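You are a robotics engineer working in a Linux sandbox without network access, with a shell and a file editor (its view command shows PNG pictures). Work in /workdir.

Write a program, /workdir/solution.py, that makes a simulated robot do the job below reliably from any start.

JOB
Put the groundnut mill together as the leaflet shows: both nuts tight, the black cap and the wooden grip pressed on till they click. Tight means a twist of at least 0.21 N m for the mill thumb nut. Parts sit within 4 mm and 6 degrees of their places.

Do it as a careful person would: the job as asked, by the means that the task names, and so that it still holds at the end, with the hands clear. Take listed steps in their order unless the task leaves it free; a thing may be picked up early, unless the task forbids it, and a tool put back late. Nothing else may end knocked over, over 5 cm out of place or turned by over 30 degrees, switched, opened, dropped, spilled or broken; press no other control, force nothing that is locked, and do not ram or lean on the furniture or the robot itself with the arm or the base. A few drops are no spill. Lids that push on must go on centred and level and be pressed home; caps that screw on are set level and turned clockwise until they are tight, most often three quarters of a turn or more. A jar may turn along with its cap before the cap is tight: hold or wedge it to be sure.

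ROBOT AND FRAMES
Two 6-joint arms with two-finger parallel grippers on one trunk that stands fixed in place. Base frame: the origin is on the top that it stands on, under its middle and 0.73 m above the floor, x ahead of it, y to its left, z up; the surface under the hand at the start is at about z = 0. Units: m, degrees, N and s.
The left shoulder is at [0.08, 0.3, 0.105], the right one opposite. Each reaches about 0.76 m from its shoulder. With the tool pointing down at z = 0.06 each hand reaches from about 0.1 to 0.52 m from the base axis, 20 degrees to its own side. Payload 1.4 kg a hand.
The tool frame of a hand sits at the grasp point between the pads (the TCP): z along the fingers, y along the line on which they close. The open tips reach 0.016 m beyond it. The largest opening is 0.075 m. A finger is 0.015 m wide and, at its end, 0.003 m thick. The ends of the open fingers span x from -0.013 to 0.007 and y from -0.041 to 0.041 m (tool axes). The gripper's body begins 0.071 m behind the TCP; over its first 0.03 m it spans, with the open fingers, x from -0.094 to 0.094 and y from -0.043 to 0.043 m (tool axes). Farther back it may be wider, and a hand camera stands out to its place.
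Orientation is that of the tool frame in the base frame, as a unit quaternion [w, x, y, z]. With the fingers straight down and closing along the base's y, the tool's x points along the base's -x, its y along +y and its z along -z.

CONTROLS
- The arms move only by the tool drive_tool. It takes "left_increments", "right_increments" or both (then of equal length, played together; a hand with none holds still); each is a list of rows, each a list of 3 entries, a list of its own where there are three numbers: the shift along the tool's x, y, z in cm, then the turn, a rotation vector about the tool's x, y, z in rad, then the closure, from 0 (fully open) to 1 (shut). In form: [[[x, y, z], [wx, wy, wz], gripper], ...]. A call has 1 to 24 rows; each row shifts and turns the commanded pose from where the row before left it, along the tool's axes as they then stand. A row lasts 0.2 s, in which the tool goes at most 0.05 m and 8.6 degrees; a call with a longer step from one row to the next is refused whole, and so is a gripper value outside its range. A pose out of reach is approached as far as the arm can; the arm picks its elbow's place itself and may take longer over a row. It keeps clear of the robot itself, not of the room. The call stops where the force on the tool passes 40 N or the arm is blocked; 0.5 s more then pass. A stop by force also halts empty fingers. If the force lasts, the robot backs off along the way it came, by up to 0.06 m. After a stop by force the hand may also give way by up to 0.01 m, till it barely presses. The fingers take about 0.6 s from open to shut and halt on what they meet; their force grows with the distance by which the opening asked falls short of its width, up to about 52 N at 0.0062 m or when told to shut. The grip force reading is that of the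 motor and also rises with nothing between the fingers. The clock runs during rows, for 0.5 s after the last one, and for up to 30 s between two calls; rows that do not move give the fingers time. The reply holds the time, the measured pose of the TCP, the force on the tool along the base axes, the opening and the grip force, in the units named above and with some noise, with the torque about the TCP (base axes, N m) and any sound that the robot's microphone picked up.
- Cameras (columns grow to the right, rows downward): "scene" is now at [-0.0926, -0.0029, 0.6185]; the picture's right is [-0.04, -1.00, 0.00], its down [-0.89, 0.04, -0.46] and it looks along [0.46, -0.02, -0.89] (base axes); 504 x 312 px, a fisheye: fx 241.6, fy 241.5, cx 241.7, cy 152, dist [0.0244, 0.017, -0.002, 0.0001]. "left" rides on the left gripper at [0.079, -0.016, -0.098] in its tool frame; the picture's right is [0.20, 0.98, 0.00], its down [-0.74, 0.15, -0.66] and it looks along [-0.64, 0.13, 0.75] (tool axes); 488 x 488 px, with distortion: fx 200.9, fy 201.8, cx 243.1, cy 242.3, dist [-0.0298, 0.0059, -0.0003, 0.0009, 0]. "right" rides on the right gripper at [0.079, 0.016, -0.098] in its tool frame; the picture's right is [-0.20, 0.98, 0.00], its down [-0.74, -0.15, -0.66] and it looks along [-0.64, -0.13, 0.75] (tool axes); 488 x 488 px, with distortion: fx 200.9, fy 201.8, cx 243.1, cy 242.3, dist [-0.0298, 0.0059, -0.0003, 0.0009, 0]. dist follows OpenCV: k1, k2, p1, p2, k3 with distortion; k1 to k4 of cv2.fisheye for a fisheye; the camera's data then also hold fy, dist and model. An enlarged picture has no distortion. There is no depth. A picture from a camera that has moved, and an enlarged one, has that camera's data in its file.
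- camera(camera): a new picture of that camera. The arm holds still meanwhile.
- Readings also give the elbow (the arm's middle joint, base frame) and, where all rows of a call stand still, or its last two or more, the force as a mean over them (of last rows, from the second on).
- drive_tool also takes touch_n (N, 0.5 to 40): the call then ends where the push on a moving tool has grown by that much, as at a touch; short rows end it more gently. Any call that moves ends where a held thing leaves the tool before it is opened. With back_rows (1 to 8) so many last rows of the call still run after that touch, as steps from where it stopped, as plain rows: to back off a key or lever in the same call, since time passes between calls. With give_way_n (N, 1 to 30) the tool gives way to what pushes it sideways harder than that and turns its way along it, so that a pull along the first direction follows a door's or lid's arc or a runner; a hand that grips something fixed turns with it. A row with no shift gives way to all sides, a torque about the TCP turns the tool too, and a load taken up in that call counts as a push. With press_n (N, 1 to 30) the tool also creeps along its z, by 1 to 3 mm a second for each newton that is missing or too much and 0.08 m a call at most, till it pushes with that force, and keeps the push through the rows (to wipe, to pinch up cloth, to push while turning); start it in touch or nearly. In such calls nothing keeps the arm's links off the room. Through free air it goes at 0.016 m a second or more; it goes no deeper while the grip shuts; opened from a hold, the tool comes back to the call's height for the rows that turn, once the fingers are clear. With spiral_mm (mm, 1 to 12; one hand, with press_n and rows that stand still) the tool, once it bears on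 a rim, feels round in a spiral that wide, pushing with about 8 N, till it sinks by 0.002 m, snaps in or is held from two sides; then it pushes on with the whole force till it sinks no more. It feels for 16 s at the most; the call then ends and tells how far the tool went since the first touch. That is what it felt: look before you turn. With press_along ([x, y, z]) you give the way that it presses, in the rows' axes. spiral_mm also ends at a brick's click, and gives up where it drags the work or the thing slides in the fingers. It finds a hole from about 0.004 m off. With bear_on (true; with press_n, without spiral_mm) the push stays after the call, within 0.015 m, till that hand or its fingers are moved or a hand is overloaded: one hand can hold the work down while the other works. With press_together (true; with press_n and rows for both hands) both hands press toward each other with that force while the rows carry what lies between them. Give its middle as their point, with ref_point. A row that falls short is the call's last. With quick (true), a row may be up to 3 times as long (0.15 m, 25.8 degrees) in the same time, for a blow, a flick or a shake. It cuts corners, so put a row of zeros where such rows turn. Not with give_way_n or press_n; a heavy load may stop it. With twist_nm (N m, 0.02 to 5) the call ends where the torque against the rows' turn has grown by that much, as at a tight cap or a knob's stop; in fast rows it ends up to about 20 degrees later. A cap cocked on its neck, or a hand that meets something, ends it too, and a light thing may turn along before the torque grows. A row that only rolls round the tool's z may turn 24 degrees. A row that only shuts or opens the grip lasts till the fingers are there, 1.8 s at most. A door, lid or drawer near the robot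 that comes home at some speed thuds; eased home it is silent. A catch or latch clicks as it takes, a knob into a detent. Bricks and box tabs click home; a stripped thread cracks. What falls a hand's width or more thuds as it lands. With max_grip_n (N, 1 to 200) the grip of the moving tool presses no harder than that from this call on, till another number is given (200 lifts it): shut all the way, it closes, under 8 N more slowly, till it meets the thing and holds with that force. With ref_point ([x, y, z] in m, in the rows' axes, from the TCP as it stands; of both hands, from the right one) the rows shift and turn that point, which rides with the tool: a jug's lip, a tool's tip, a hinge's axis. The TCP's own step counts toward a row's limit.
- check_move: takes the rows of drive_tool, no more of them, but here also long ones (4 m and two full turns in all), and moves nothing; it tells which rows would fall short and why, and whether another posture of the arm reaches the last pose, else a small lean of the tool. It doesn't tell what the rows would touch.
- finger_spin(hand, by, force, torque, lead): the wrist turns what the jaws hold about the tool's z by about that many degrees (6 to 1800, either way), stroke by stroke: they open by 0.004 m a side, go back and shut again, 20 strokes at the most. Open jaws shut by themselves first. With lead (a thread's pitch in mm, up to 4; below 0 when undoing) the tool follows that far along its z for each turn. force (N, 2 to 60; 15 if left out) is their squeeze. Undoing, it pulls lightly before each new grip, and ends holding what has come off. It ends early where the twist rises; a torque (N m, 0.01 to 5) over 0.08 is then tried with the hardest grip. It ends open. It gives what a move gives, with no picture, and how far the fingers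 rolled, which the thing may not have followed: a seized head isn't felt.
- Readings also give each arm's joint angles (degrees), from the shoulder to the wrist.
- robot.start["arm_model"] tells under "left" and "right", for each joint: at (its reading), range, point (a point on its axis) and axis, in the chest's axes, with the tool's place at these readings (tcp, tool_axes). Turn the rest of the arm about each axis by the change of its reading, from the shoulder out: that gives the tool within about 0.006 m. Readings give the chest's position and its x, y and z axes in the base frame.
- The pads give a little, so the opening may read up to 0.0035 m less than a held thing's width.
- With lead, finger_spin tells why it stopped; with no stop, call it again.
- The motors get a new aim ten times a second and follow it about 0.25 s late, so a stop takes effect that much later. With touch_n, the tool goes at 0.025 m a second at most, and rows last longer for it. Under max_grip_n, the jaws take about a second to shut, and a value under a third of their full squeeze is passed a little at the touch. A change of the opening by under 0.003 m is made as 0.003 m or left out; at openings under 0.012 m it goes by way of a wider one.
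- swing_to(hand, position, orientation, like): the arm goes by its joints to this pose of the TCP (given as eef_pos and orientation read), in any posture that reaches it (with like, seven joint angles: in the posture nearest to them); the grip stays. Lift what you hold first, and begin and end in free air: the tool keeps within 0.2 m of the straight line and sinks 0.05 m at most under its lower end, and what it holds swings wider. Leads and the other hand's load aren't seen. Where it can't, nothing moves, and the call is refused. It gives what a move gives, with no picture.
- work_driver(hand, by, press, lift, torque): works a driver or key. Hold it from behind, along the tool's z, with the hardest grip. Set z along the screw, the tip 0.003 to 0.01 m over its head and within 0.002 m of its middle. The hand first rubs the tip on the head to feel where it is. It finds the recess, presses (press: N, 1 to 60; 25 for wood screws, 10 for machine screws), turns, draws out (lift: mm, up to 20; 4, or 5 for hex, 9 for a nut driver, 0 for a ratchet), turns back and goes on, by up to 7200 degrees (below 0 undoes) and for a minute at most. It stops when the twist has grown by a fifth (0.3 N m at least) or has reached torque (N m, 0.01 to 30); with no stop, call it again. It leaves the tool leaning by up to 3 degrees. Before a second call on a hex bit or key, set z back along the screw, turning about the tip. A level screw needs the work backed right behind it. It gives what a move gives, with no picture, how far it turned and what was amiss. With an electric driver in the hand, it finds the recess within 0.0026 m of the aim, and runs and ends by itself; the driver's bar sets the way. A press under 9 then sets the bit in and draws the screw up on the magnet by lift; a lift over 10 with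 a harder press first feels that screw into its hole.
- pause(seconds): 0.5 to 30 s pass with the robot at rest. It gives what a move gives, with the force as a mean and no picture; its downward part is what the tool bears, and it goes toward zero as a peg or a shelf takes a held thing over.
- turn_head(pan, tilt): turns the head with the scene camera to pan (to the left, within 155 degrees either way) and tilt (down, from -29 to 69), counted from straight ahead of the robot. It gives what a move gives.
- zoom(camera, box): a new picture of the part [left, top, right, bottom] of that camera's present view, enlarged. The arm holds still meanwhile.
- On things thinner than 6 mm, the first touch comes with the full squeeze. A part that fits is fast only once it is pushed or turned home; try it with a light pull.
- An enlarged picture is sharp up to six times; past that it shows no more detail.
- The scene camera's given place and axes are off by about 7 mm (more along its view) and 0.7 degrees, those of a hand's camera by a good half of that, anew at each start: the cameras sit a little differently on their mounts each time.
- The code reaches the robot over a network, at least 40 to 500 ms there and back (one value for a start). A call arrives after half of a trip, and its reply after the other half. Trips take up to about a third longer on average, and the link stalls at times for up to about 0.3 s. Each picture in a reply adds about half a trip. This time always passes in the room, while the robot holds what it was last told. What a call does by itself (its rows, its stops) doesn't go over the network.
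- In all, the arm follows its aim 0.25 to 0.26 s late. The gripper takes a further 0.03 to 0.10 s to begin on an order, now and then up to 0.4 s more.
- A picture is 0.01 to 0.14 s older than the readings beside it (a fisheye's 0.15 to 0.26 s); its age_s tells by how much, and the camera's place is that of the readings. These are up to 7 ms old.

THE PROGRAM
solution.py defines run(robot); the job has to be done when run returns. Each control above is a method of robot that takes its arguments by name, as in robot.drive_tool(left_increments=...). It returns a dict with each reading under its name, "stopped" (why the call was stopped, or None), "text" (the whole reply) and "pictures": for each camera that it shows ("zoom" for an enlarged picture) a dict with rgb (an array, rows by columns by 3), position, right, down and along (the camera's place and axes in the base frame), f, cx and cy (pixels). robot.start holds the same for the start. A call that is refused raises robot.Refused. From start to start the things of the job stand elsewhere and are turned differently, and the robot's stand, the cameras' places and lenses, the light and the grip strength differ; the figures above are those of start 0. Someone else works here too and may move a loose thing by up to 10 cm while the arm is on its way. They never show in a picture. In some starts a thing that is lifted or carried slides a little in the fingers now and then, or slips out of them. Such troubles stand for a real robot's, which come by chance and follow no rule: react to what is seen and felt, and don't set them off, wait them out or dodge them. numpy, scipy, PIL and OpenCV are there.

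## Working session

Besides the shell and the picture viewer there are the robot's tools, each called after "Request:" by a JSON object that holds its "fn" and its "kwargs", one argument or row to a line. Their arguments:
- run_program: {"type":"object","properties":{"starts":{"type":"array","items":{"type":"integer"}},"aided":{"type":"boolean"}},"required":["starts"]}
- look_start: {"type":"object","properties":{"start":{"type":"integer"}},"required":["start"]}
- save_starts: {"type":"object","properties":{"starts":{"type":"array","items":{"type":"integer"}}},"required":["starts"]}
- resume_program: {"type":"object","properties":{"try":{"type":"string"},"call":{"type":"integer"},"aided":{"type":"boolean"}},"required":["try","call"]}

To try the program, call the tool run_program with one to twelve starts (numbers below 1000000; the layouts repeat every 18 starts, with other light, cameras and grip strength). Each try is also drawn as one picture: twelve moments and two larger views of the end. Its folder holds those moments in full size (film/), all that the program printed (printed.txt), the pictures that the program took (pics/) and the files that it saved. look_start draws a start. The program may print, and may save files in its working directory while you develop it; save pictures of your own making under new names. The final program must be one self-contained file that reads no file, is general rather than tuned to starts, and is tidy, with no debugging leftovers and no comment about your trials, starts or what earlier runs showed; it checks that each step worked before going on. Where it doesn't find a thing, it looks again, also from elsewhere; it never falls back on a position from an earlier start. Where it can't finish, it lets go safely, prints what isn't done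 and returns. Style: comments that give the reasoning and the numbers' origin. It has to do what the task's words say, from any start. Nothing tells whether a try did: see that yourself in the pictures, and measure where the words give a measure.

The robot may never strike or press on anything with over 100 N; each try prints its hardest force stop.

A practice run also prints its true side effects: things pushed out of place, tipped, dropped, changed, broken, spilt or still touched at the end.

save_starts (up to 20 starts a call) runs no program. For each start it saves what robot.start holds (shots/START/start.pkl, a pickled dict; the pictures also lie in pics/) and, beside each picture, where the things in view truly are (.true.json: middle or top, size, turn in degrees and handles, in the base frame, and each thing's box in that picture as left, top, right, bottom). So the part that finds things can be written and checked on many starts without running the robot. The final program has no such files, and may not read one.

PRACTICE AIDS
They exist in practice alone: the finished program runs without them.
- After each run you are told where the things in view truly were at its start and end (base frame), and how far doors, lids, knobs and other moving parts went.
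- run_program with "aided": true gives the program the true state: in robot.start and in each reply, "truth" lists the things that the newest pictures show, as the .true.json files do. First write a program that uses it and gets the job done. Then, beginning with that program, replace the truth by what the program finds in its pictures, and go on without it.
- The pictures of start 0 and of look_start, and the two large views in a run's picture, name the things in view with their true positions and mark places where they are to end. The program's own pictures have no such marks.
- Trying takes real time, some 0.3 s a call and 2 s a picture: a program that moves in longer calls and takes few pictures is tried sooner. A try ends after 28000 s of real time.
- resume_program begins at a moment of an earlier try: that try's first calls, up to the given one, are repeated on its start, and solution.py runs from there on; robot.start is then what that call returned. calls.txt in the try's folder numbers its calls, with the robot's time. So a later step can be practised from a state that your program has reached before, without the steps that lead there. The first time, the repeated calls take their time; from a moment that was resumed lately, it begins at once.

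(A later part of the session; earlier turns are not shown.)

Request:
{"fn": "run_program", "kwargs": {
  "starts": [0,6,12,13],
  "aided": true
}}

```text
start 0: the program ran to its end; ended at 1657 s after 878 calls; force stops 0; side effects: ml hopper on the floor; picture: runs/037_start0/film.png
truly, at the start (base frame, m): paste bowl middle [0.405, 0.283, 0.017], turned -98.0 degrees; mill spindle middle [0.418, -0.19, 0.1], turned -92.0 degrees; lower burr middle [0.153, -0.037, 0.008], turned 146.0 degrees; upper burr middle [0.243, -0.178, 0.011], turned -37.0 degrees; feed worm middle [0.384, -0.265, 0.017], turned 147.0 degrees; mill hopper middle [0.219, 0.271, 0.026], turned -176.0 degrees; bridge bar middle [0.127, 0.089, 0.007], turned 143.0 degrees; spacer collar middle [0.243, -0.285, 0.015], turned 36.0 degrees; mill crank middle [0.477, 0.083, 0.021], turned 99.0 degrees; mill thumb nut middle [0.346, -0.145, 0.01], turned -18.0 degrees; mill thumb nut middle [0.45, -0.318, 0.01], turned 32.0 degrees; spindle cap middle [0.256, -0.098, 0.01], turned -14.0 degrees; crank grip middle [0.603, -0.266, 0.014], turned -25.0 degrees; little burner cap middle [0.425, -0.385, 0.008], turned -90.0 degrees; spindle holder middle [0.418, -0.19, 0.023], turned -92.0 degrees; burner crown middle [0.425, -0.48, 0.011], turned -90.0 degrees
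truly, at the end (base frame, m): paste bowl middle [0.356, 0.02, 0.047], turned -129.0 degrees; mill spindle middle [0.205, -0.107, 0.005], turned -23.0 degrees; lower burr middle [0.153, -0.037, 0.008], turned 146.0 degrees; upper burr middle [0.249, -0.245, 0.011], turned 88.0 degrees; feed worm middle [0.328, -0.273, 0.012], turned -1.0 degrees; mill hopper middle [0.237, -0.356, -0.704], turned 34.0 degrees; bridge bar middle [0.127, 0.089, 0.007], turned 143.0 degrees; spacer collar middle [0.199, 0.14, 0.01], turned -90.0 degrees; mill crank middle [0.477, 0.083, 0.021], turned 99.0 degrees; mill thumb nut middle [0.346, -0.145, 0.01], turned -18.0 degrees; mill thumb nut middle [0.294, 0.207, 0.014], turned -90.0 degrees; spindle cap middle [0.219, 0.054, 0.011], turned 144.0 degrees; crank grip middle [0.603, -0.266, 0.014], turned -25.0 degrees
127 the spindle binds on its way down; 144 a move would leave the arm's reach; 177 a move would leave the arm's reach; 199 a move would leave the arm's reach; 229 a move would leave the arm's reach; 241 a move would leave the arm's reach; 252 a move would leave the arm's reach; 273 a move would leave the arm's reach; 303 a move would leave the arm's reach; 315 a move would leave the arm's reach; FAILED spindle
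402 the hopper does not show; 455 the hopper does not show; 509 the hopper does not show; 564 the hopper does not show; FAILED hopper
822 the worm is not where it was; 835 the worm is not where it was;

start 6: the program ran to its end; ended at 1437 s after 705 calls; force stops 2, the hardest at 45 N; side effects: none; picture: runs/037_start6/film.png
truly, at the start (base frame, m): paste bowl middle [0.436, 0.328, 0.017], turned 32.0 degrees; mill spindle middle [0.53, -0.145, 0.1], turned -90.0 degrees; lower burr middle [0.247, -0.056, 0.008], turned -74.0 degrees; upper burr middle [0.575, -0.286, 0.011], turned 78.0 degrees; feed worm middle [0.461, -0.096, 0.017], turned 172.0 degrees; mill hopper middle [0.211, 0.229, 0.026], turned 54.0 degrees; bridge bar middle [0.178, 0.049, 0.007], turned 3.0 degrees; spacer collar middle [0.351, -0.139, 0.015], turned -44.0 degrees; mill crank middle [0.368, -0.078, 0.021], turned -172.0 degrees; mill thumb nut middle [0.266, -0.126, 0.01], turned -14.0 degrees; mill thumb nut middle [0.105, -0.023, 0.01], turned 53.0 degrees; spindle cap middle [0.41, -0.219, 0.01], turned 174.0 degrees; crank grip middle [0.101, -0.098, 0.013], turned 179.0 degrees; little burner cap middle [0.475, -0.335, 0.008], turned -90.0 degrees; square pan support middle [0.32, -0.385, 0.023], turned -90.0 degrees; burner crown middle [0.475, -0.43, 0.011], turned -90.0 degrees
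truly, at the end (base frame, m): 
76 the left hand was stopped: stopped in row 3 (left hand): the; 132 a move would leave the arm's reach; 163 a move would leave the arm's reach; 180 a move would leave the arm's reach; 207 a move would leave the arm's reach; 228 a move would leave the arm's reach; 245 a move would leave the arm's reach; 267 a move would leave the arm's reach; 284 a move would leave the arm's reach; 296 a move would leave the arm's reach; FAILED spindle
626 the worm lies otherwise than it seemed; 661 the worm lies otherwise than it seemed; 672 the fingers did not get to the worm: stopped in row 4 (right; 677 the fingers did not get to the worm: stopped in row 4 (right; FAILED worm

start 12: the program ran to its end; ended at 1127 s after 564 calls; force stops 3, the hardest at 52 N; side effects: none; picture: runs/037_start12/film.png
truly, at the start (base frame, m): paste bowl middle [0.477, 0.326, 0.017], turned -121.0 degrees; mill spindle middle [0.528, -0.113, 0.1], turned -87.0 degrees; lower burr middle [0.339, -0.196, 0.008], turned -26.0 degrees; upper burr middle [0.248, -0.164, 0.011], turned -90.0 degrees; feed worm middle [0.322, -0.108, 0.017], turned -17.0 degrees; mill hopper middle [0.219, 0.302, 0.026], turned 168.0 degrees; bridge bar middle [0.229, 0.086, 0.007], turned 141.0 degrees; spacer collar middle [0.49, -0.223, 0.015], turned -56.0 degrees; mill crank middle [0.516, 0.17, 0.021], turned -71.0 degrees; mill thumb nut middle [0.108, 0.029, 0.01], turned -21.0 degrees; mill thumb nut middle [0.613, -0.209, 0.01], turned 25.0 degrees; spindle cap middle [0.416, -0.127, 0.01], turned 133.0 degrees; crank grip middle [0.27, -0.035, 0.014], turned -29.0 degrees; little burner cap middle [0.475, -0.335, 0.008], turned -90.0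 degrees; square pan support middle [0.32, -0.385, 0.023], turned -90.0 degrees; burner crown middle [0.475, -0.43, 0.011], turned -90.0 degrees
truly, at the end (base frame, m): paste bowl middle [0.406, 0.07, 0.047], turned -143.0 degrees; mill spindle middle [0.135, 0.061, 0.005], turned -134.0 degrees; lower burr middle [0.339, -0.196, 0.008], turned -26.0 degrees; upper burr middle [0.227, -0.249, 0.011], turned -85.0 degrees; feed worm middle [0.261, 0.166, 0.012], turned -94.0 degrees; mill hopper middle [0.35, 0.304, 0.026], turned -127.0 degrees; bridge bar middle [0.229, 0.086, 0.007], turned 141.0 degrees; spacer collar middle [0.171, -0.106, 0.01], turned -91.0 degrees; mill crank middle [0.516, 0.17, 0.021], turned -71.0 degrees; mill thumb nut middle [0.108, 0.029, 0.01], turned -21.0 degrees; mill thumb nut middle [0.424, -0.108, 0.013], turned 175.0 degrees; spindle cap middle [0.189, -0.023, 0.011], turned 62.0 degrees; crank grip middle [0.275, -0.026, 0.013], turned 54.0 degrees
28 the bowl has slipped out of the fingers; 159 a move would leave the arm's reach; 163 a move would leave the arm's reach; 163 a pose is out of the right arm's reach; 163 a pose is out of the right arm's reach; 163 a pose is out of the right arm's reach; 163 a pose is out of the right arm's reach; 163 a pose is out of the right arm's reach; 163 a pose is out of the right arm's reach; 163 a pose is out of the right arm's reach; 163 a pose is out of the right arm's reach; FAILED spindle
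309 the collar lies otherwise than it seemed; 444 the worm lies otherwise than it seemed; 485 the left hand was stopped: stopped in row 2 (left hand): the; 522 the left hand was stopped: stopped in row 2 (left hand): the; 533 the left hand was stopped: stopped in row 3 (left hand): the; FAILED worm

start 13: the program ran to its end; ended at 1185 s after 555 calls; force stops 0; side effects: none; picture: runs/037_start13/film.png
truly, at the start (base frame, m): paste bowl middle [0.497, 0.353, 0.017], turned 142.0 degrees; mill spindle middle [0.484, -0.051, 0.1], turned -94.0 degrees; lower burr middle [0.123, 0.064, 0.008], turned 23.0 degrees; upper burr middle [0.354, -0.127, 0.011], turned -169.0 degrees; feed worm middle [0.21, 0.091, 0.017], turned -77.0 degrees; mill hopper middle [0.294, 0.343, 0.026], turned -150.0 degrees; bridge bar middle [0.28, 0.156, 0.007], turned 95.0 degrees; spacer collar middle [0.59, -0.206, 0.015], turned 46.0 degrees; mill crank middle [0.56, 0.172, 0.021], turned -85.0 degrees; mill thumb nut middle [0.403, -0.053, 0.01], turned 106.0 degrees; mill thumb nut middle [0.172, -0.09, 0.01], turned 38.0 degrees; spindle cap middle [0.307, -0.216, 0.01], turned -30.0 degrees; crank grip middle [0.273, -0.096, 0.014], turned 82.0 degrees; square pan support middle [0.32, -0.335, 0.023], turned -90.0 degrees; little burner cap middle [0.475, -0.285, 0.008], turned -90.0 degrees; burner crown middle [0.475, -0.38, 0.011], turned -90.0 degrees
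truly, at the end (base frame, m): 
65 no arm can bring the spindle from where it lies; 65 no arm can bring the spindle from where it lies; 65 no arm can bring the spindle from where it lies; 65 no arm can bring the spindle from where it lies; 65 no arm can bring the spindle from where it lies; 65 no arm can bring the spindle from where it lies; 65 no arm can bring the spindle from where it lies; 65 no arm can bring the spindle from where it lies; 65 no arm can bring the spindle from where it lies; 65 no arm can bring the spindle from where it lies; FAILED spindle
347 the fingers did not get to the worm: stopped in row 3 (left ; 441 the worm lies otherwise than it seemed; 514 the worm has slipped out of the fingers; 526 the worm lies otherwise than it seemed; FAILED worm
```

```bash
cd /workdir/dev; for n in 0 6 12 13; do echo "--- $n"; W=200 ./lg 037_start$n 40 9999 zzzz | grep -E "STATE|PLAN|TAKE|TROUBLE" | grep -v "TAKE.*skew 0 \[.*zzz" | sed 's/array//g; s/twist 0 skew 0//; s/merit //' | cut -c1-150 | awk '!s[$0]++'; done | head -150
```

```text
--- 0
[40] === TAKE spindle right 1.00 at [ 419.95 -187.78 99.46] head 18 tilt 22 -> head 18 tilt 22 pt [ 0. 0. 125.]  [ 419.9 -187.76]
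[68] === TAKE spindle left 0.42 at [208.49 -96.43 5. ] head -116 tilt 8 -> head -40 tilt 98 pt [ 0. 0. 125.]  SEAT
[127] TROUBLE the spindle binds on its way down 
[144] TROUBLE a move would leave the arm's reach 
[177] TROUBLE a move would leave the arm's reach 
[199] TROUBLE a move would leave the arm's reach 
[229] TROUBLE a move would leave the arm's reach 
[241] TROUBLE a move would leave the arm's reach 
[252] TROUBLE a move would leave the arm's reach 
[273] TROUBLE a move would leave the arm's reach 
[303] TROUBLE a move would leave the arm's reach 
[315] TROUBLE a move would leave the arm's reach 
[326] === TAKE hopper right 0.97 at [217.54 271.77 25.99] head 64 tilt 38 -> head 64 tilt 38 pt [-42. 24.25 40. ]  [217.53 271.78]
[402] TROUBLE the hopper does not show 
[455] TROUBLE the hopper does not show 
[509] TROUBLE the hopper does not show 
[564] TROUBLE the hopper does not show 
[566] === TAKE cap right 1.00 at [256.7 -97.36 10. ] head 50 tilt 22 -> head 50 tilt 22 pt [ 0. 0. 11.]  [256.7 -97.36]
[591] STATE cap [(([218., 54., 10.]), 0)] TRUE [219, 54, 11] yaw 144 tilt 88
[591] === TAKE nut right 0.98 at [ 452.3 -315.15 9.5 ] head 10 tilt 22 -> head 10 tilt 22 pt [ 0. 0. 13.]  [ 452.3 -315.15]
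[617] STATE nut [(([ 347., -144., 9.]), 0), (([236., 210., 13.]), 45)] TRUE [346, -145, 10] yaw -18 tilt 0 [237, 208, 13] yaw -150 tilt 47
[617] PLAN nut direct 0.4777632396931095 staging (np.float64(0.6760370538802765), np.float64(90.0)) t 9
[617] === TAKE nut right 0.68 at [236.15 210.16 12.87] head 143 tilt 20 -> head 180 tilt 32 pt [ 0. 0. 13.]  [299.5 200. ]
[649] STATE nut [(([ 347., -144., 9.]), 0), (([292., 209., 15.]), 90)] TRUE [346, -145, 10] yaw -18 tilt 0 [294, 207, 14] yaw -90 tilt 90
[649] PLAN nut direct None staging None t 1
[649] === TAKE collar left 1.00 at [ 245.64 -283.84 15. ] head -70 tilt 43 -> head -70 tilt 43 pt [ 0. 0. 19.]  [ 245.63 -283.84]
[677] STATE collar [(([416., 203., 11.]), 90)] TRUE [418, 201, 10] yaw -127 tilt 90
[677] PLAN collar direct 0.3663509868336485 staging (np.float64(0.5599926720775639), np.float64(90.0)) t 8
[677] === TAKE collar left 0.56 at [416.22 202.9 11. ] head -35 tilt 0 -> head -0 tilt 0 pt [ 0. 0. 19.]  [185. 140.]
[705] STATE collar [(([203., 142., 11.]), 90)] TRUE [204, 142, 10] yaw -90 tilt 90
[705] PLAN collar direct 0.09739117396109076 staging (np.float64(0.19510410317748106), np.float64(90.0)) t 10
[705] === TAKE collar right 0.20 at [202.59 142.17 11. ] head -180 tilt 0 -> head -30 tilt 0 pt [ 0. 0. 19.]  [187.01 147.5 ]
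[735] STATE collar [(([201., 142., 11.]), 90)] TRUE [201, 142, 10] yaw 60 tilt 90
[735] PLAN collar direct -0.038545861333323383 staging (np.float64(0.45366802627143044), np.float64(90.0)) t 7
[735] === TAKE collar right 0.45 at [200.53 141.62 11. ] head 150 tilt 16 -> head 30 tilt 16 pt [ 0. 0. 19.]  [187.01 132.5 ]
[763] STATE collar [(([201., 143., 11.]), 90)] TRUE [201, 143, 10] yaw -60 tilt 90
[763] PLAN collar direct 0.49150449331580515 staging (np.float64(0.5529953403642568), np.float64(90.0)) t 7
[763] === TAKE collar left 0.55 at [200.61 143.2 11. ] head 30 tilt 0 -> head -0 tilt 0 pt [ 0. 0. 19.]  [185. 140.]
[785] === TAKE worm right 0.89 at [ 386.33 -262.66 16.99] head 70 tilt 22 -> head 70 tilt 22 pt [ 0. 0. 22.]  [ 386.33 -262.66]
[815] STATE worm [(([ 312., -269., 12.]), 90)] TRUE [310, -270, 12] yaw -2 tilt 90
[815] PLAN worm direct 0.539536070306651 staging (np.float64(0.4512285143310753), np.float64(90.0)) t 9
[815] === TAKE worm right 0.45 at [ 311.86 -268.53 12.09] head 91 tilt 40 -> head 30 tilt 40 pt [ 0. 0. 22.]  [365.28 191.5 ]
[822] TROUBLE the worm is not where it was 
[830] STATE worm [(([ 330., -271., 12.]), 90)] TRUE [327, -273, 12] yaw 0 tilt 90
[830] PLAN worm direct 0.5378336464496362 staging (np.float64(0.4819939968878654), np.float64(90.0)) t 11
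[830] === TAKE worm right 0.48 at [ 329.52 -270.56 12.08] head 97 tilt 8 -> head -0 tilt 8 pt [ 0. 0. 22.]  [ 303. -250.]
[835] TROUBLE the worm is not where it was 
[847] STATE worm [(([ 325., -276., 12.]), 90)] TRUE [328, -273, 12] yaw -1 tilt 90
[847] PLAN worm direct None staging None t 1
[847] === TAKE upper burr left 1.00 at [ 245. -177.28 10.48] head -70 tilt 28 -> head -70 tilt 28 pt [0. 0. 9.]  [ 245. -177.28]
[878] STATE upper burr [(([ 251., -244., 10.]), 0)] TRUE [249, -245, 11] yaw 88 tilt 0
--- 6
[43] === TAKE spindle right 1.00 at [ 535.83 -143.72 99.43] head 20 tilt 34 -> head 20 tilt 34 pt [ 0. 0. 125.]  [ 535.81 -143.75]
[68] === TAKE spindle left 0.50 at [286.96 34.96 5. ] head -54 tilt 8 -> head -20 tilt 98 pt [ 0. 0. 125.]  SEAT
[76] TROUBLE the left hand was stopped: stopped in row 3 (left hand): the force on the tool passed its limit at 41 N (the readings are from after the 
[77] === TAKE spindle right 0.32 at [286.96 34.96 5. ] head -53 tilt 8 -> head 40 tilt 98 pt [ 0. 0. 125.]  SEAT
[132] TROUBLE a move would leave the arm's reach 
[163] TROUBLE a move would leave the arm's reach 
[180] TROUBLE a move would leave the arm's reach 
[207] TROUBLE a move would leave the arm's reach 
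[228] TROUBLE a move would leave the arm's reach 
[245] TROUBLE a move would leave the arm's reach 
[267] TROUBLE a move would leave the arm's reach 
[284] TROUBLE a move would leave the arm's reach 
[296] TROUBLE a move would leave the arm's reach 
[297] === TAKE hopper right 0.97 at [216.2 229.23 26.01] head 54 tilt 32 -> head 54 tilt 32 pt [ 0. 48.5 40. ]  [216.22 229.26]
[321] STATE hopper [(([169., 239., 26.]), 0)] TRUE [157, 236, 33] yaw 32 tilt 19
[321] === TAKE cap right 0.99 at [ 415.91 -217.65 10.01] head 10 tilt 22 -> head 10 tilt 22 pt [ 0. 0. 11.]  [ 415.91 -217.65]
[344] STATE cap [(([321., 64., 10.]), 0)] TRUE [311, 63, 11] yaw -90 tilt 173
[344] === TAKE nut right 1.00 at [ 272.41 -125.38 9.49] head 40 tilt 22 -> head 40 tilt 22 pt [ 0. 0. 13.]  [ 272.41 -125.38]
[364] STATE nut [(([111., -24., 9.]), 0), (([ 284., -164., 15.]), 90)] TRUE [266, -126, 10] yaw -14 tilt 0 [105, -23, 10] yaw 53 tilt 0
[364] PLAN nut direct 0.672202501994793 staging (np.float64(0.8828599648143516), np.float64(90.0)) t 8
[364] === TAKE nut right 0.88 at [ 283.88 -164.3 14.69] head 29 tilt 0 -> head -0 tilt 0 pt [ 0. 0. 13.]  [ 250.5 -160. ]
[393] STATE nut [(([111., -24., 9.]), 0), (([ 258., -161., 15.]), 90)] TRUE [266, -126, 10] yaw -14 tilt 0 [105, -23, 10] yaw 53 tilt 0
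[393] PLAN nut direct 0.6798034958349857 staging (np.float64(0.9363247833750764), np.float64(90.0)) t 8
[393] === TAKE nut right 0.94 at [ 258.03 -160.8 14.69] head 8 tilt 8 -> head -0 tilt 8 pt [ 0. 0. 13.]  [ 250.5 -160. ]
[421] STATE nut [(([111., -24., 9.]), 0), (([ 259., -161., 15.]), 90)] TRUE [266, -126, 10] yaw -14 tilt 0 [105, -23, 10] yaw 53 tilt 0
[421] PLAN nut direct 0.6722002142882708 staging (np.float64(0.9362950470705127), np.float64(90.0)) t 7
[421] === TAKE nut right 0.94 at [ 259.25 -160.68 14.7 ] head 2 tilt 8 -> head -0 tilt 8 pt [ 0. 0. 13.]  [ 250.5 -160. ]
[447] STATE nut [(([111., -24., 9.]), 0), (([ 258., -160., 15.]), 90)] TRUE [266, -126, 10] yaw -14 tilt 0 [105, -23, 10] yaw 53 tilt 0
[447] PLAN nut direct 0.6750402174887262 staging (np.float64(0.9360435764469522), np.float64(90.0)) t 7
[447] === TAKE nut right 0.94 at [ 258.44 -160.44 14.69] head 5 tilt 8 -> head -0 tilt 8 pt [ 0. 0. 13.]  [ 250.5 -160. ]
[464] === TAKE collar left 1.00 at [ 356.39 -138.22 15. ] head -60 tilt 28 -> head -60 tilt 28 pt [ 0. 0. 19.]  [ 356.39 -138.21]
[490] STATE collar [(([ 339., -206., 11.]), 90)] TRUE [351, -139, 15] yaw -44 tilt 0
[490] PLAN collar direct 0.3975703069886752 staging (np.float64(0.5660251388647026), np.float64(90.0)) t 9
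[490] === TAKE collar right 0.57 at [ 338.63 -206.48 11. ] head 53 tilt 0 -> head -0 tilt 0 pt [ 0. 0. 19.]  [ 365. -160.]
[517] STATE collar [(([ 379., -161., 11.]), 90)] TRUE [351, -139, 15] yaw -44 tilt 0
[517] PLAN collar direct 0.36854999069869004 staging (np.float64(0.5697906030898008), np.float64(90.0)) t 8
[517] === TAKE collar right 0.57 at [ 379.19 -160.63 11. ] head -1 tilt 0 -> head -0 tilt 0 pt [ 0. 0. 19.]  [ 365. -160.]
[542] STATE collar [(([ 379., -162., 11.]), 90)] TRUE [351, -139, 15] yaw -44 tilt 0
[542] PLAN collar direct 0.36843236738689983 staging (np.float64(0.5698602016531884), np.float64(90.0)) t 8
[542] === TAKE collar right 0.57 at [ 379.09 -161.84 11. ] head -1 tilt 0 -> head -0 tilt 0 pt [ 0. 0. 19.]  [ 365. -160.]
[571] STATE collar [(([ 378., -161., 11.]), 90)] TRUE [351, -139, 15] yaw -44 tilt 0
[571] PLAN collar direct 0.368314091601824 staging (np.float64(0.5697758690746387), np.float64(90.0)) t 7
[571] === TAKE collar right 0.57 at [ 378.41 -160.83 11. ] head 0 tilt 0 -> head -0 tilt 0 pt [ 0. 0. 19.]  [ 365. -160.]
[592] === TAKE worm left 0.97 at [467.07 -95.43 17. ] head -30 tilt 34 -> head -30 tilt 34 pt [ 0. 0. 22.]  [467.07 -95.43]
[621] STATE worm [(([ 407., -184., 12.]), 90)] TRUE [461, -96, 17] yaw 172 tilt 0
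[621] PLAN worm direct 0.02198197910288363 staging (np.float64(0.5969180244048335), np.float64(90.0)) t 8
[621] === TAKE worm right 0.60 at [ 407.45 -184.04 12.1 ] head 72 tilt 32 -> head -0 tilt 32 pt [ 0. 0. 22.]  [ 333. -160.]
[626] TROUBLE the worm lies otherwise than it seemed 
[626] STATE worm [(([ 407., -184., 12.]), 90)] TRUE [461, -96, 17] yaw 172 tilt 0
[626] PLAN worm direct 0.5563412023432627 staging (np.float64(0.5563725443959844), np.float64(90.0)) t 9
[626] === TAKE worm right 0.56 at [ 407.43 -184.08 12.15] head -96 tilt 8 -> head 60 tilt 8 pt [ 0. 0. 22.]  [ 341.5 -174.72]
[658] STATE worm [(([ 347., -160., 12.]), 90)] TRUE [461, -96, 17] yaw 172 tilt 0
[658] PLAN worm direct None staging (np.float64(-0.009270899333660515), np.float64(90.0)) t 11
[658] === TAKE worm left -0.01 at [ 346.86 -160.02 12.1 ] head -113 tilt 26 -> head 60 tilt 24 pt [ 0. 0. 22.]  [371.5 245.28]
[661] TROUBLE the worm lies otherwise than it seemed 
[662] STATE worm [(([ 346., -155., 17.]), 90)] TRUE [461, -96, 17] yaw 172 tilt 0
[662] PLAN worm direct 0.48967855450962566 staging (np.float64(0.7120582547238306), np.float64(90.0)) t 8
[662] === TAKE worm right 0.71 at [ 346.43 -155.29 17.02] head 62 tilt 0 -> head -0 tilt 0 pt [ 0. 0. 22.]  [ 333. -160.]
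[672] TROUBLE the fingers did not get to the worm: stopped in row 4 (right hand): the force on the tool passed its limit at 45 N (the readings are fro
[672] STATE worm [(([ 346., -155., 17.]), 90)] TRUE [461, -96, 17] yaw 172 tilt 0
[672] PLAN worm direct 0.22144128348247483 staging (np.float64(0.7268444175328753), np.float64(90.0)) t 8
[672] === TAKE worm right 0.73 at [ 346.43 -155.29 17.02] head 62 tilt 16 -> head -0 tilt 16 pt [ 0. 0. 22.]  [ 333. -160.]
[677] TROUBLE the fingers did not get to the worm: stopped in row 4 (right hand): the force on the tool changed by as much as was asked 
[679] === TAKE upper burr right 1.00 at [ 580.8 -283.08 10.48] head -0 tilt 22 -> head -0 tilt 22 pt [0. 0. 9.]  [ 580.8 -283.08]
[705] STATE upper burr [(([428., 335., 10.]), 0)] TRUE [575, -286, 11] yaw 78 tilt 0
--- 12
[66] === TAKE spindle right 0.99 at [ 526.31 -104.22 99.47] head 24 tilt 34 -> head 24 tilt 34 pt [ 0. 0. 125.]  [ 526.25 -104.23]
[94] === TAKE spindle right 0.41 at [128.55 65.45 5.03] head 140 tilt 8 -> head 41 tilt 98 pt [ 0. 0. 125.]  SEAT
[159] TROUBLE a move would leave the arm's reach 
[163] TROUBLE a move would leave the arm's reach 
[163] TROUBLE a pose is out of the right arm's reach 
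[172] === TAKE hopper right 0.96 at [212.72 307.61 26.01] head 49 tilt 46 -> head 49 tilt 46 pt [-42. 24.25 40. ]  [212.72 307.64]
[197] STATE hopper [(([343., 311., 26.]), 0)] TRUE [350, 304, 26] yaw -127 tilt 0
[197] === TAKE cap left 1.00 at [ 414.11 -119.87 10.01] head -50 tilt 34 -> head -50 tilt 34 pt [ 0. 0. 11.]  [ 414.11 -119.87]
[224] STATE cap [(([183., -17., 11.]), 90)] TRUE [189, -23, 11] yaw 62 tilt 88
[224] PLAN cap direct 0.5842863878049911 staging None t 1
[224] === TAKE nut right 1.00 at [ 610.48 -198.14 9.49] head 10 tilt 34 -> head 10 tilt 34 pt [ 0. 0. 13.]  [ 610.48 -198.14]
[250] STATE nut [(([105., 32., 9.]), 0), (([ 423., -100., 9.]), 0)] TRUE [108, 29, 10] yaw -21 tilt 0 [424, -108, 13] yaw 175 tilt 47
[250] === TAKE collar right 1.00 at [ 488.66 -214.44 14.99] head 10 tilt 22 -> head 10 tilt 22 pt [ 0. 0. 19.]  [ 488.66 -214.44]
[272] STATE collar [(([149., 235., 11.]), 90)] TRUE [155, 231, 10] yaw -133 tilt 90
[272] PLAN collar direct None staging (np.float64(0.27090112080997997), np.float64(90.0)) t 8
[272] === TAKE collar right 0.27 at [148.62 234.76 11.01] head 138 tilt 40 -> head 60 tilt 40 pt [ 0. 0. 19.]  [252.5 157.01]
[303] STATE collar [(([259., 172., 11.]), 90)] TRUE [265, 167, 10] yaw 149 tilt 90
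[303] PLAN collar direct 0.49257610521414874 staging (np.float64(0.6112089159282054), np.float64(90.0)) t 6
[303] === TAKE collar left 0.61 at [259.41 171.97 11. ] head 60 tilt 8 -> head -0 tilt 8 pt [ 0. 0. 19.]  [ 155. -100.]
[309] TROUBLE the collar lies otherwise than it seemed 
[309] STATE collar [(([259., 172., 11.]), 90)] TRUE [265, 167, 10] yaw 149 tilt 90
[309] PLAN collar direct 0.4933376504039947 staging (np.float64(0.6124461998576131), np.float64(90.0)) t 7
[309] === TAKE collar left 0.61 at [259.42 172. 10.97] head -120 tilt 8 -> head -0 tilt 8 pt [ 0. 0. 19.]  [ 155. -100.]
[340] STATE collar [(([ 171., -104., 11.]), 90)] TRUE [173, -108, 10] yaw -91 tilt 90
[340] PLAN collar direct 0.42870735345852085 staging (np.float64(0.6513803802125057), np.float64(90.0)) t 6
[340] === TAKE collar right 0.65 at [ 170.84 -104.05 11. ] head -0 tilt 16 -> head -0 tilt 16 pt [ 0. 0. 19.]  [ 155. -100.]
[366] STATE collar [(([ 168., -101., 11.]), 90)] TRUE [169, -105, 10] yaw -91 tilt 90
[366] PLAN collar direct 0.42939366519956934 staging (np.float64(0.6522340460177435), np.float64(90.0)) t 7
[366] === TAKE collar right 0.65 at [ 167.83 -101.07 11. ] head -1 tilt 16 -> head -0 tilt 16 pt [ 0. 0. 19.]  [ 155. -100.]
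[394] STATE collar [(([ 169., -101., 11.]), 90)] TRUE [170, -105, 10] yaw -91 tilt 90
[394] PLAN collar direct 0.42942144568357543 staging (np.float64(0.65244259852251), np.float64(90.0)) t 7
```

```bash
cd /workdir/dev; W=220 ./lg 037_start13 55 66 "drive|sag|learn" | cut -c1-900 | tail -8; grep -a "TRUTH" ../runs/037_start13/log.txt | sed -n 2p | grep -o "'mill spindle[^)]*"; grep -a "SURVEY" ../runs/037_start13/log.txt | sed -n 2p;  W=200 ./lg 037_start0 68 130 "sag|learn|travel|get_bear" | head -60; ./pic 037_start0 400 5 f007 f008 f012
```

```text
[65] TROUBLE no arm can bring the spindle from where it lies 
[65] TROUBLE no arm can bring the spindle from where it lies 
[65] TROUBLE no arm can bring the spindle from where it lies 
[65] TROUBLE no arm can bring the spindle from where it lies 
[65] TROUBLE no arm can bring the spindle from where it lies 
[65] Traceback (most recent call last):
[65] === TAKE hopper left merit 0.99 at [300.8 330.13 25.99] head -6 tilt 21 -> head -6 tilt 21 pt [28.51 39.24 40. ] twist 0 skew 0 [300.8 330.15]
[66] travel left q [-19. 100. 106. 73. 18. -10.] t 15.5
'mill spindle', [328, -65, 5], 90
[65] SURVEY [410.63 105.85] [('holder', [489, -65]), ('hopper', [301, 330]), ('crank', [566, 157]), ('bridge', [286, 142]), ('nut', [407, -66]), ('nut', [177, -103]), ('grip', [278, -108]), ('upper burr', [359, -141]), ('lower burr', [129, 51]), ('collar', [593, -220]), ('worm', [216, 78]), ('cap', [311, -229]), ('spindle', [333, -77])]
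[68] identify spindle sup 0.14 d [ 0.05 1.61 -0.43] r [-0.78 0.18 -0.03]
[68] SURVEY [354.71 21.35] [('holder', [420, -188]), ('hopper', [218, 272]), ('crank', [477, 87]), ('bridge', [127, 89]), ('nut', [452, -315]), ('nut', [347, -144]), ('upper burr', [245, -177]), ('low
[68] TRUTH [('paste bowl', [356, 21, 47], 0), ('mill spindle', [207, -97, 5], 90), ('lower burr', [153, -37, 8], 0), ('upper burr', [243, -178, 11], 0), ('feed worm', [384, -265, 17], 0), ('mill hoppe
[68] === TAKE spindle left merit 0.42 at [208.49 -96.43 5. ] head -116 tilt 8 -> head -40 tilt 98 pt [ 0. 0. 125.] twist 0 skew 0 SEAT
[69] drive l 24 [351.8 -33.2 242.6] F [-5 6 -6] M [-0.05 -0.07 0.11] o 27.5 g 0 
[70] drive l 17 [ 197.2 -124.9 50. ] F [ 2 -5 2] M [ 0.08 -0.03 -0.06] o 27.5 g 0 
[71] sight spindle sup 0.73 d [ 2.75 13.9 1.47] r [-0.02 0.17 -0.31]
[71] reconsider spindle sup 0.73 d [-0.15 -0.4 -0.31] r [-0.03 0.03 0.01]
[71] reconsider spindle sup 0.77 d [ 0.26 0.27 -0.85] r [ 0.04 -0.02 -0.03]
[72] drive l 3 [ 201.4 -112.5 38.2] F [ 3 -9 0] M [ 0.06 -0.03 0.09] o 27.5 g 0 
[73] drive l 2 [ 202.4 -110.2 38.6] F [-1 1 -2] M [ 0.02 -0.06 0.07] o 27.5 g 0 
[74] sight spindle sup 0.68 d [ 1.05 -1.84 0.93] r [-0.22 0.21 0.14]
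[75] drive l 3 {'touch_n': 25} [ 202.1 -112.8 25. ] F [0 2 2] M [ 0.08 -0.04 0.05] o 27.5 g 0 
[76] sight spindle sup 0.63 d [-1.23 0.44 -0.84] r [-0.18 -0.06 -0.12]
[77] drive l 2 [ 201.5 -111.9 22.2] F [ 1 -5 11] M [ 0.16 0.15 -0.04] o 27.5 g 0 
[78] drive l 2 [ 202.1 -111.7 20.9] F [-3 6 12] M [ 0.11 0.09 -0.02] o 27.5 g 0 
[79] drive l 2 [ 201.4 -111.8 20.6] F [-2 4 16] M [ 0.15 0.27 -0.02] o 27.5 g 0 
[80] drive l 2 [ 201.6 -111.5 20.4] F [ 1 -2 22] M [ 0.31 0.21 -0.02] o 27.5 g 0 
[81] drive l 1 [ 199.6 -110.1 20.2] F [-2 1 20] M [-0.01 0.09 -0.04] o 9.0 g 52 
[82] drive l 7 [ 199.5 -107.7 66.4] F [-1 3 -4] M [-0.08 0. -0.01] o 9.0 g 52 
[83] see_hold spindle sup 0.61 d [-0.31 0.79 1.39] r [ 0.18 -9.47 2.21]
[84] drive l 24 [351.7 14.3 251.9] F [ 5 -4 3] M [ 0.06 0.05 -0.07] o 9.0 g 52 
[85] drive l 17 [344.5 25.4 201.7] F [ 3 -4 0] M [ 0.12 0.06 -0.05] o 9.0 g 52 
[87] see_hold spindle sup 0.46 d [-1.16 -0.06 1.02] r [-0.1 4.17 -0.72]
[87] OBS spindle [-5.39 5.4 75.26] lean [ 3.52 -2.05] yaw -18.6 TRUE [352, 23, 184] yaw 97 tilt 10
[88] drive l 3 [341.6 24.7 190.9] F [0 0 2] M [0.02 0.08 0.05] o 9.0 g 52 
[89] drive l 2 [342.2 24.2 190.9] F [-2 3 1] M [0.05 0.11 0.04] o 9.0 g 52 
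[90] drive l 2 [341.7 23.3 191.1] F [1 1 2] M [0.02 0.04 0.04] o 9.0 g 53 
[91] drive l 2 [340.8 23.8 190.1] F [ 1 -1 2] M [0.01 0.1 0.04] o 9.0 g 52 
[93] see_hold spindle sup 0.50 d [-1.55 0.05 1.09] r [-0.37 6.52 -1.44]
[93] OBS spindle [-5.58 1.24 65.69] lean [ 2.09 -0.54] yaw -19.7 TRUE [349, 21, 174] yaw 96 tilt 6
[94] drive l 2 [342.6 23.6 188.4] F [-1 1 2] M [0.01 0.09 0.03] o 9.0 g 52 
[95] drive l 2 [342.1 24. 187.9] F [0 0 3] M [0.05 0.08 0.06] o 9.0 g 52 
[97] see_hold spindle sup 0.54 d [ 0.02 -0.01 -0.28] r [-0.5 0.55 -0.11]
[97] OBS spindle [-2.85 -0.37 64.08] lean [0.89 0.17] yaw -19.8 TRUE [350, 21, 172] yaw 96 tilt 4
[98] drive l 2 [342.9 23.4 188.3] F [-1 2 2] M [0.04 0.09 0. ] o 9.0 g 52 
[99] drive l 2 [342.9 23.6 188.5] F [1 1 2] M [ 0.06 0.1 -0.01] o 9.0 g 52 
[100] drive l 2 [342.9 23.6 188.5] F [0 1 2] M [0.03 0.08 0. ] o 9.0 g 52 
[101] drive l 2 [342.5 24. 187.1] F [0 0 1] M [ 0.03 0.11 -0.04] o 9.0 g 52 
[103] see_hold spindle sup 0.55 d [ 0.08 -0.06 -0.24] r [-0.28 0.43 -0.13]
[103] OBS spindle [ 0.64 0.48 63.64] lean [-0.27 -0.21] yaw -19.6 TRUE [352, 21, 172] yaw 96 tilt 3
[104] drive l 4 [344. 21.1 175. ] F [-3 5 0] M [-0.02 0.07 0. ] o 9.0 g 52 
[106] see_hold spindle sup 0.50 d [ 0.31 -0. -0.69] r [ 0.75 0.44 -0.31]
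[106] OBS spindle [-1.08 1.58 50.6 ] lean [ 1.21 -1.79] yaw -19.1 TRUE [353, 19, 159] yaw 96 tilt 4
[107] drive l 5 {'touch_n': 12} [344. 24.5 168.8] F [-1 1 7] M [0.14 0.15 0.09] o 9.0 g 52 
[109] see_hold spindle sup 0.51 d [-0.32 0.08 -0.26] r [0.1 1.59 0.08]
[109] OBS spindle [ 3.91 -2.77 47.4 ] lean [-1.39 1.68] yaw -19.5 TRUE [353, 21, 155] yaw 95 tilt 2
[110] drive l 2 [342.2 21.5 170. ] F [ 2 0 -3] M [-0.02 -0.21 -0.04] o 9.0 g 52 
[112] see_hold spindle sup 0.50 d [-0.13 0.03 -0.41] r [-0. 1.14 0.21]
[112] OBS spindle [ 0.55 -1.25 47.21] lean [ 0.15 -0. ] yaw -19.5 TRUE [352, 20, 156] yaw 95 tilt 4
[113] drive l 5 {'touch_n': 16} [342. 24.6 167.7] F [-1 2 9] M [ 0.19 0.04 -0.03] o 9.0 g 52 
[115] see_hold spindle sup 0.54 d [-1.03 0.22 0.14] r [0.28 2.59 0.44]
[115] OBS spindle [ 2.59 -2.58 48.14] lean [-0.93 2.3 ] yaw -19.3 TRUE [352, 23, 156] yaw 94 tilt 3
[116] drive l 2 [341.4 20.8 169. ] F [2 0 2] M [-0.15 -0.22 0.05] o 8.8 g 52 
[118] see_hold spindle sup 0.52 d [-0.65 0.08 0.17] r [0.23 1.76 0.24]
[118] OBS spindle [ 0.58 -2.33 47.65] lean [-0.15 0.23] yaw -19.6 TRUE [351, 19, 156] yaw 95 tilt 4
[119] drive l 5 {'touch_n': 20} [342.3 23.4 166.8] F [ 0 -1 9] M [0.15 0.02 0.06] o 9.0 g 52 
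[121] see_hold spindle sup 0.51 d [-1.02 0.14 0.53] r [0.72 4.08 0.5 ]
[121] OBS spindle [ 1.64 -3.29 48.01] lean [-0.37 1.82] yaw -19.1 TRUE [351, 21, 156] yaw 94 tilt 4
[122] drive l 2 [340.5 20.6 167.1] F [ 3 -1 4] M [-0.1 -0.28 0.05] o 8.8 g 52 
13
```

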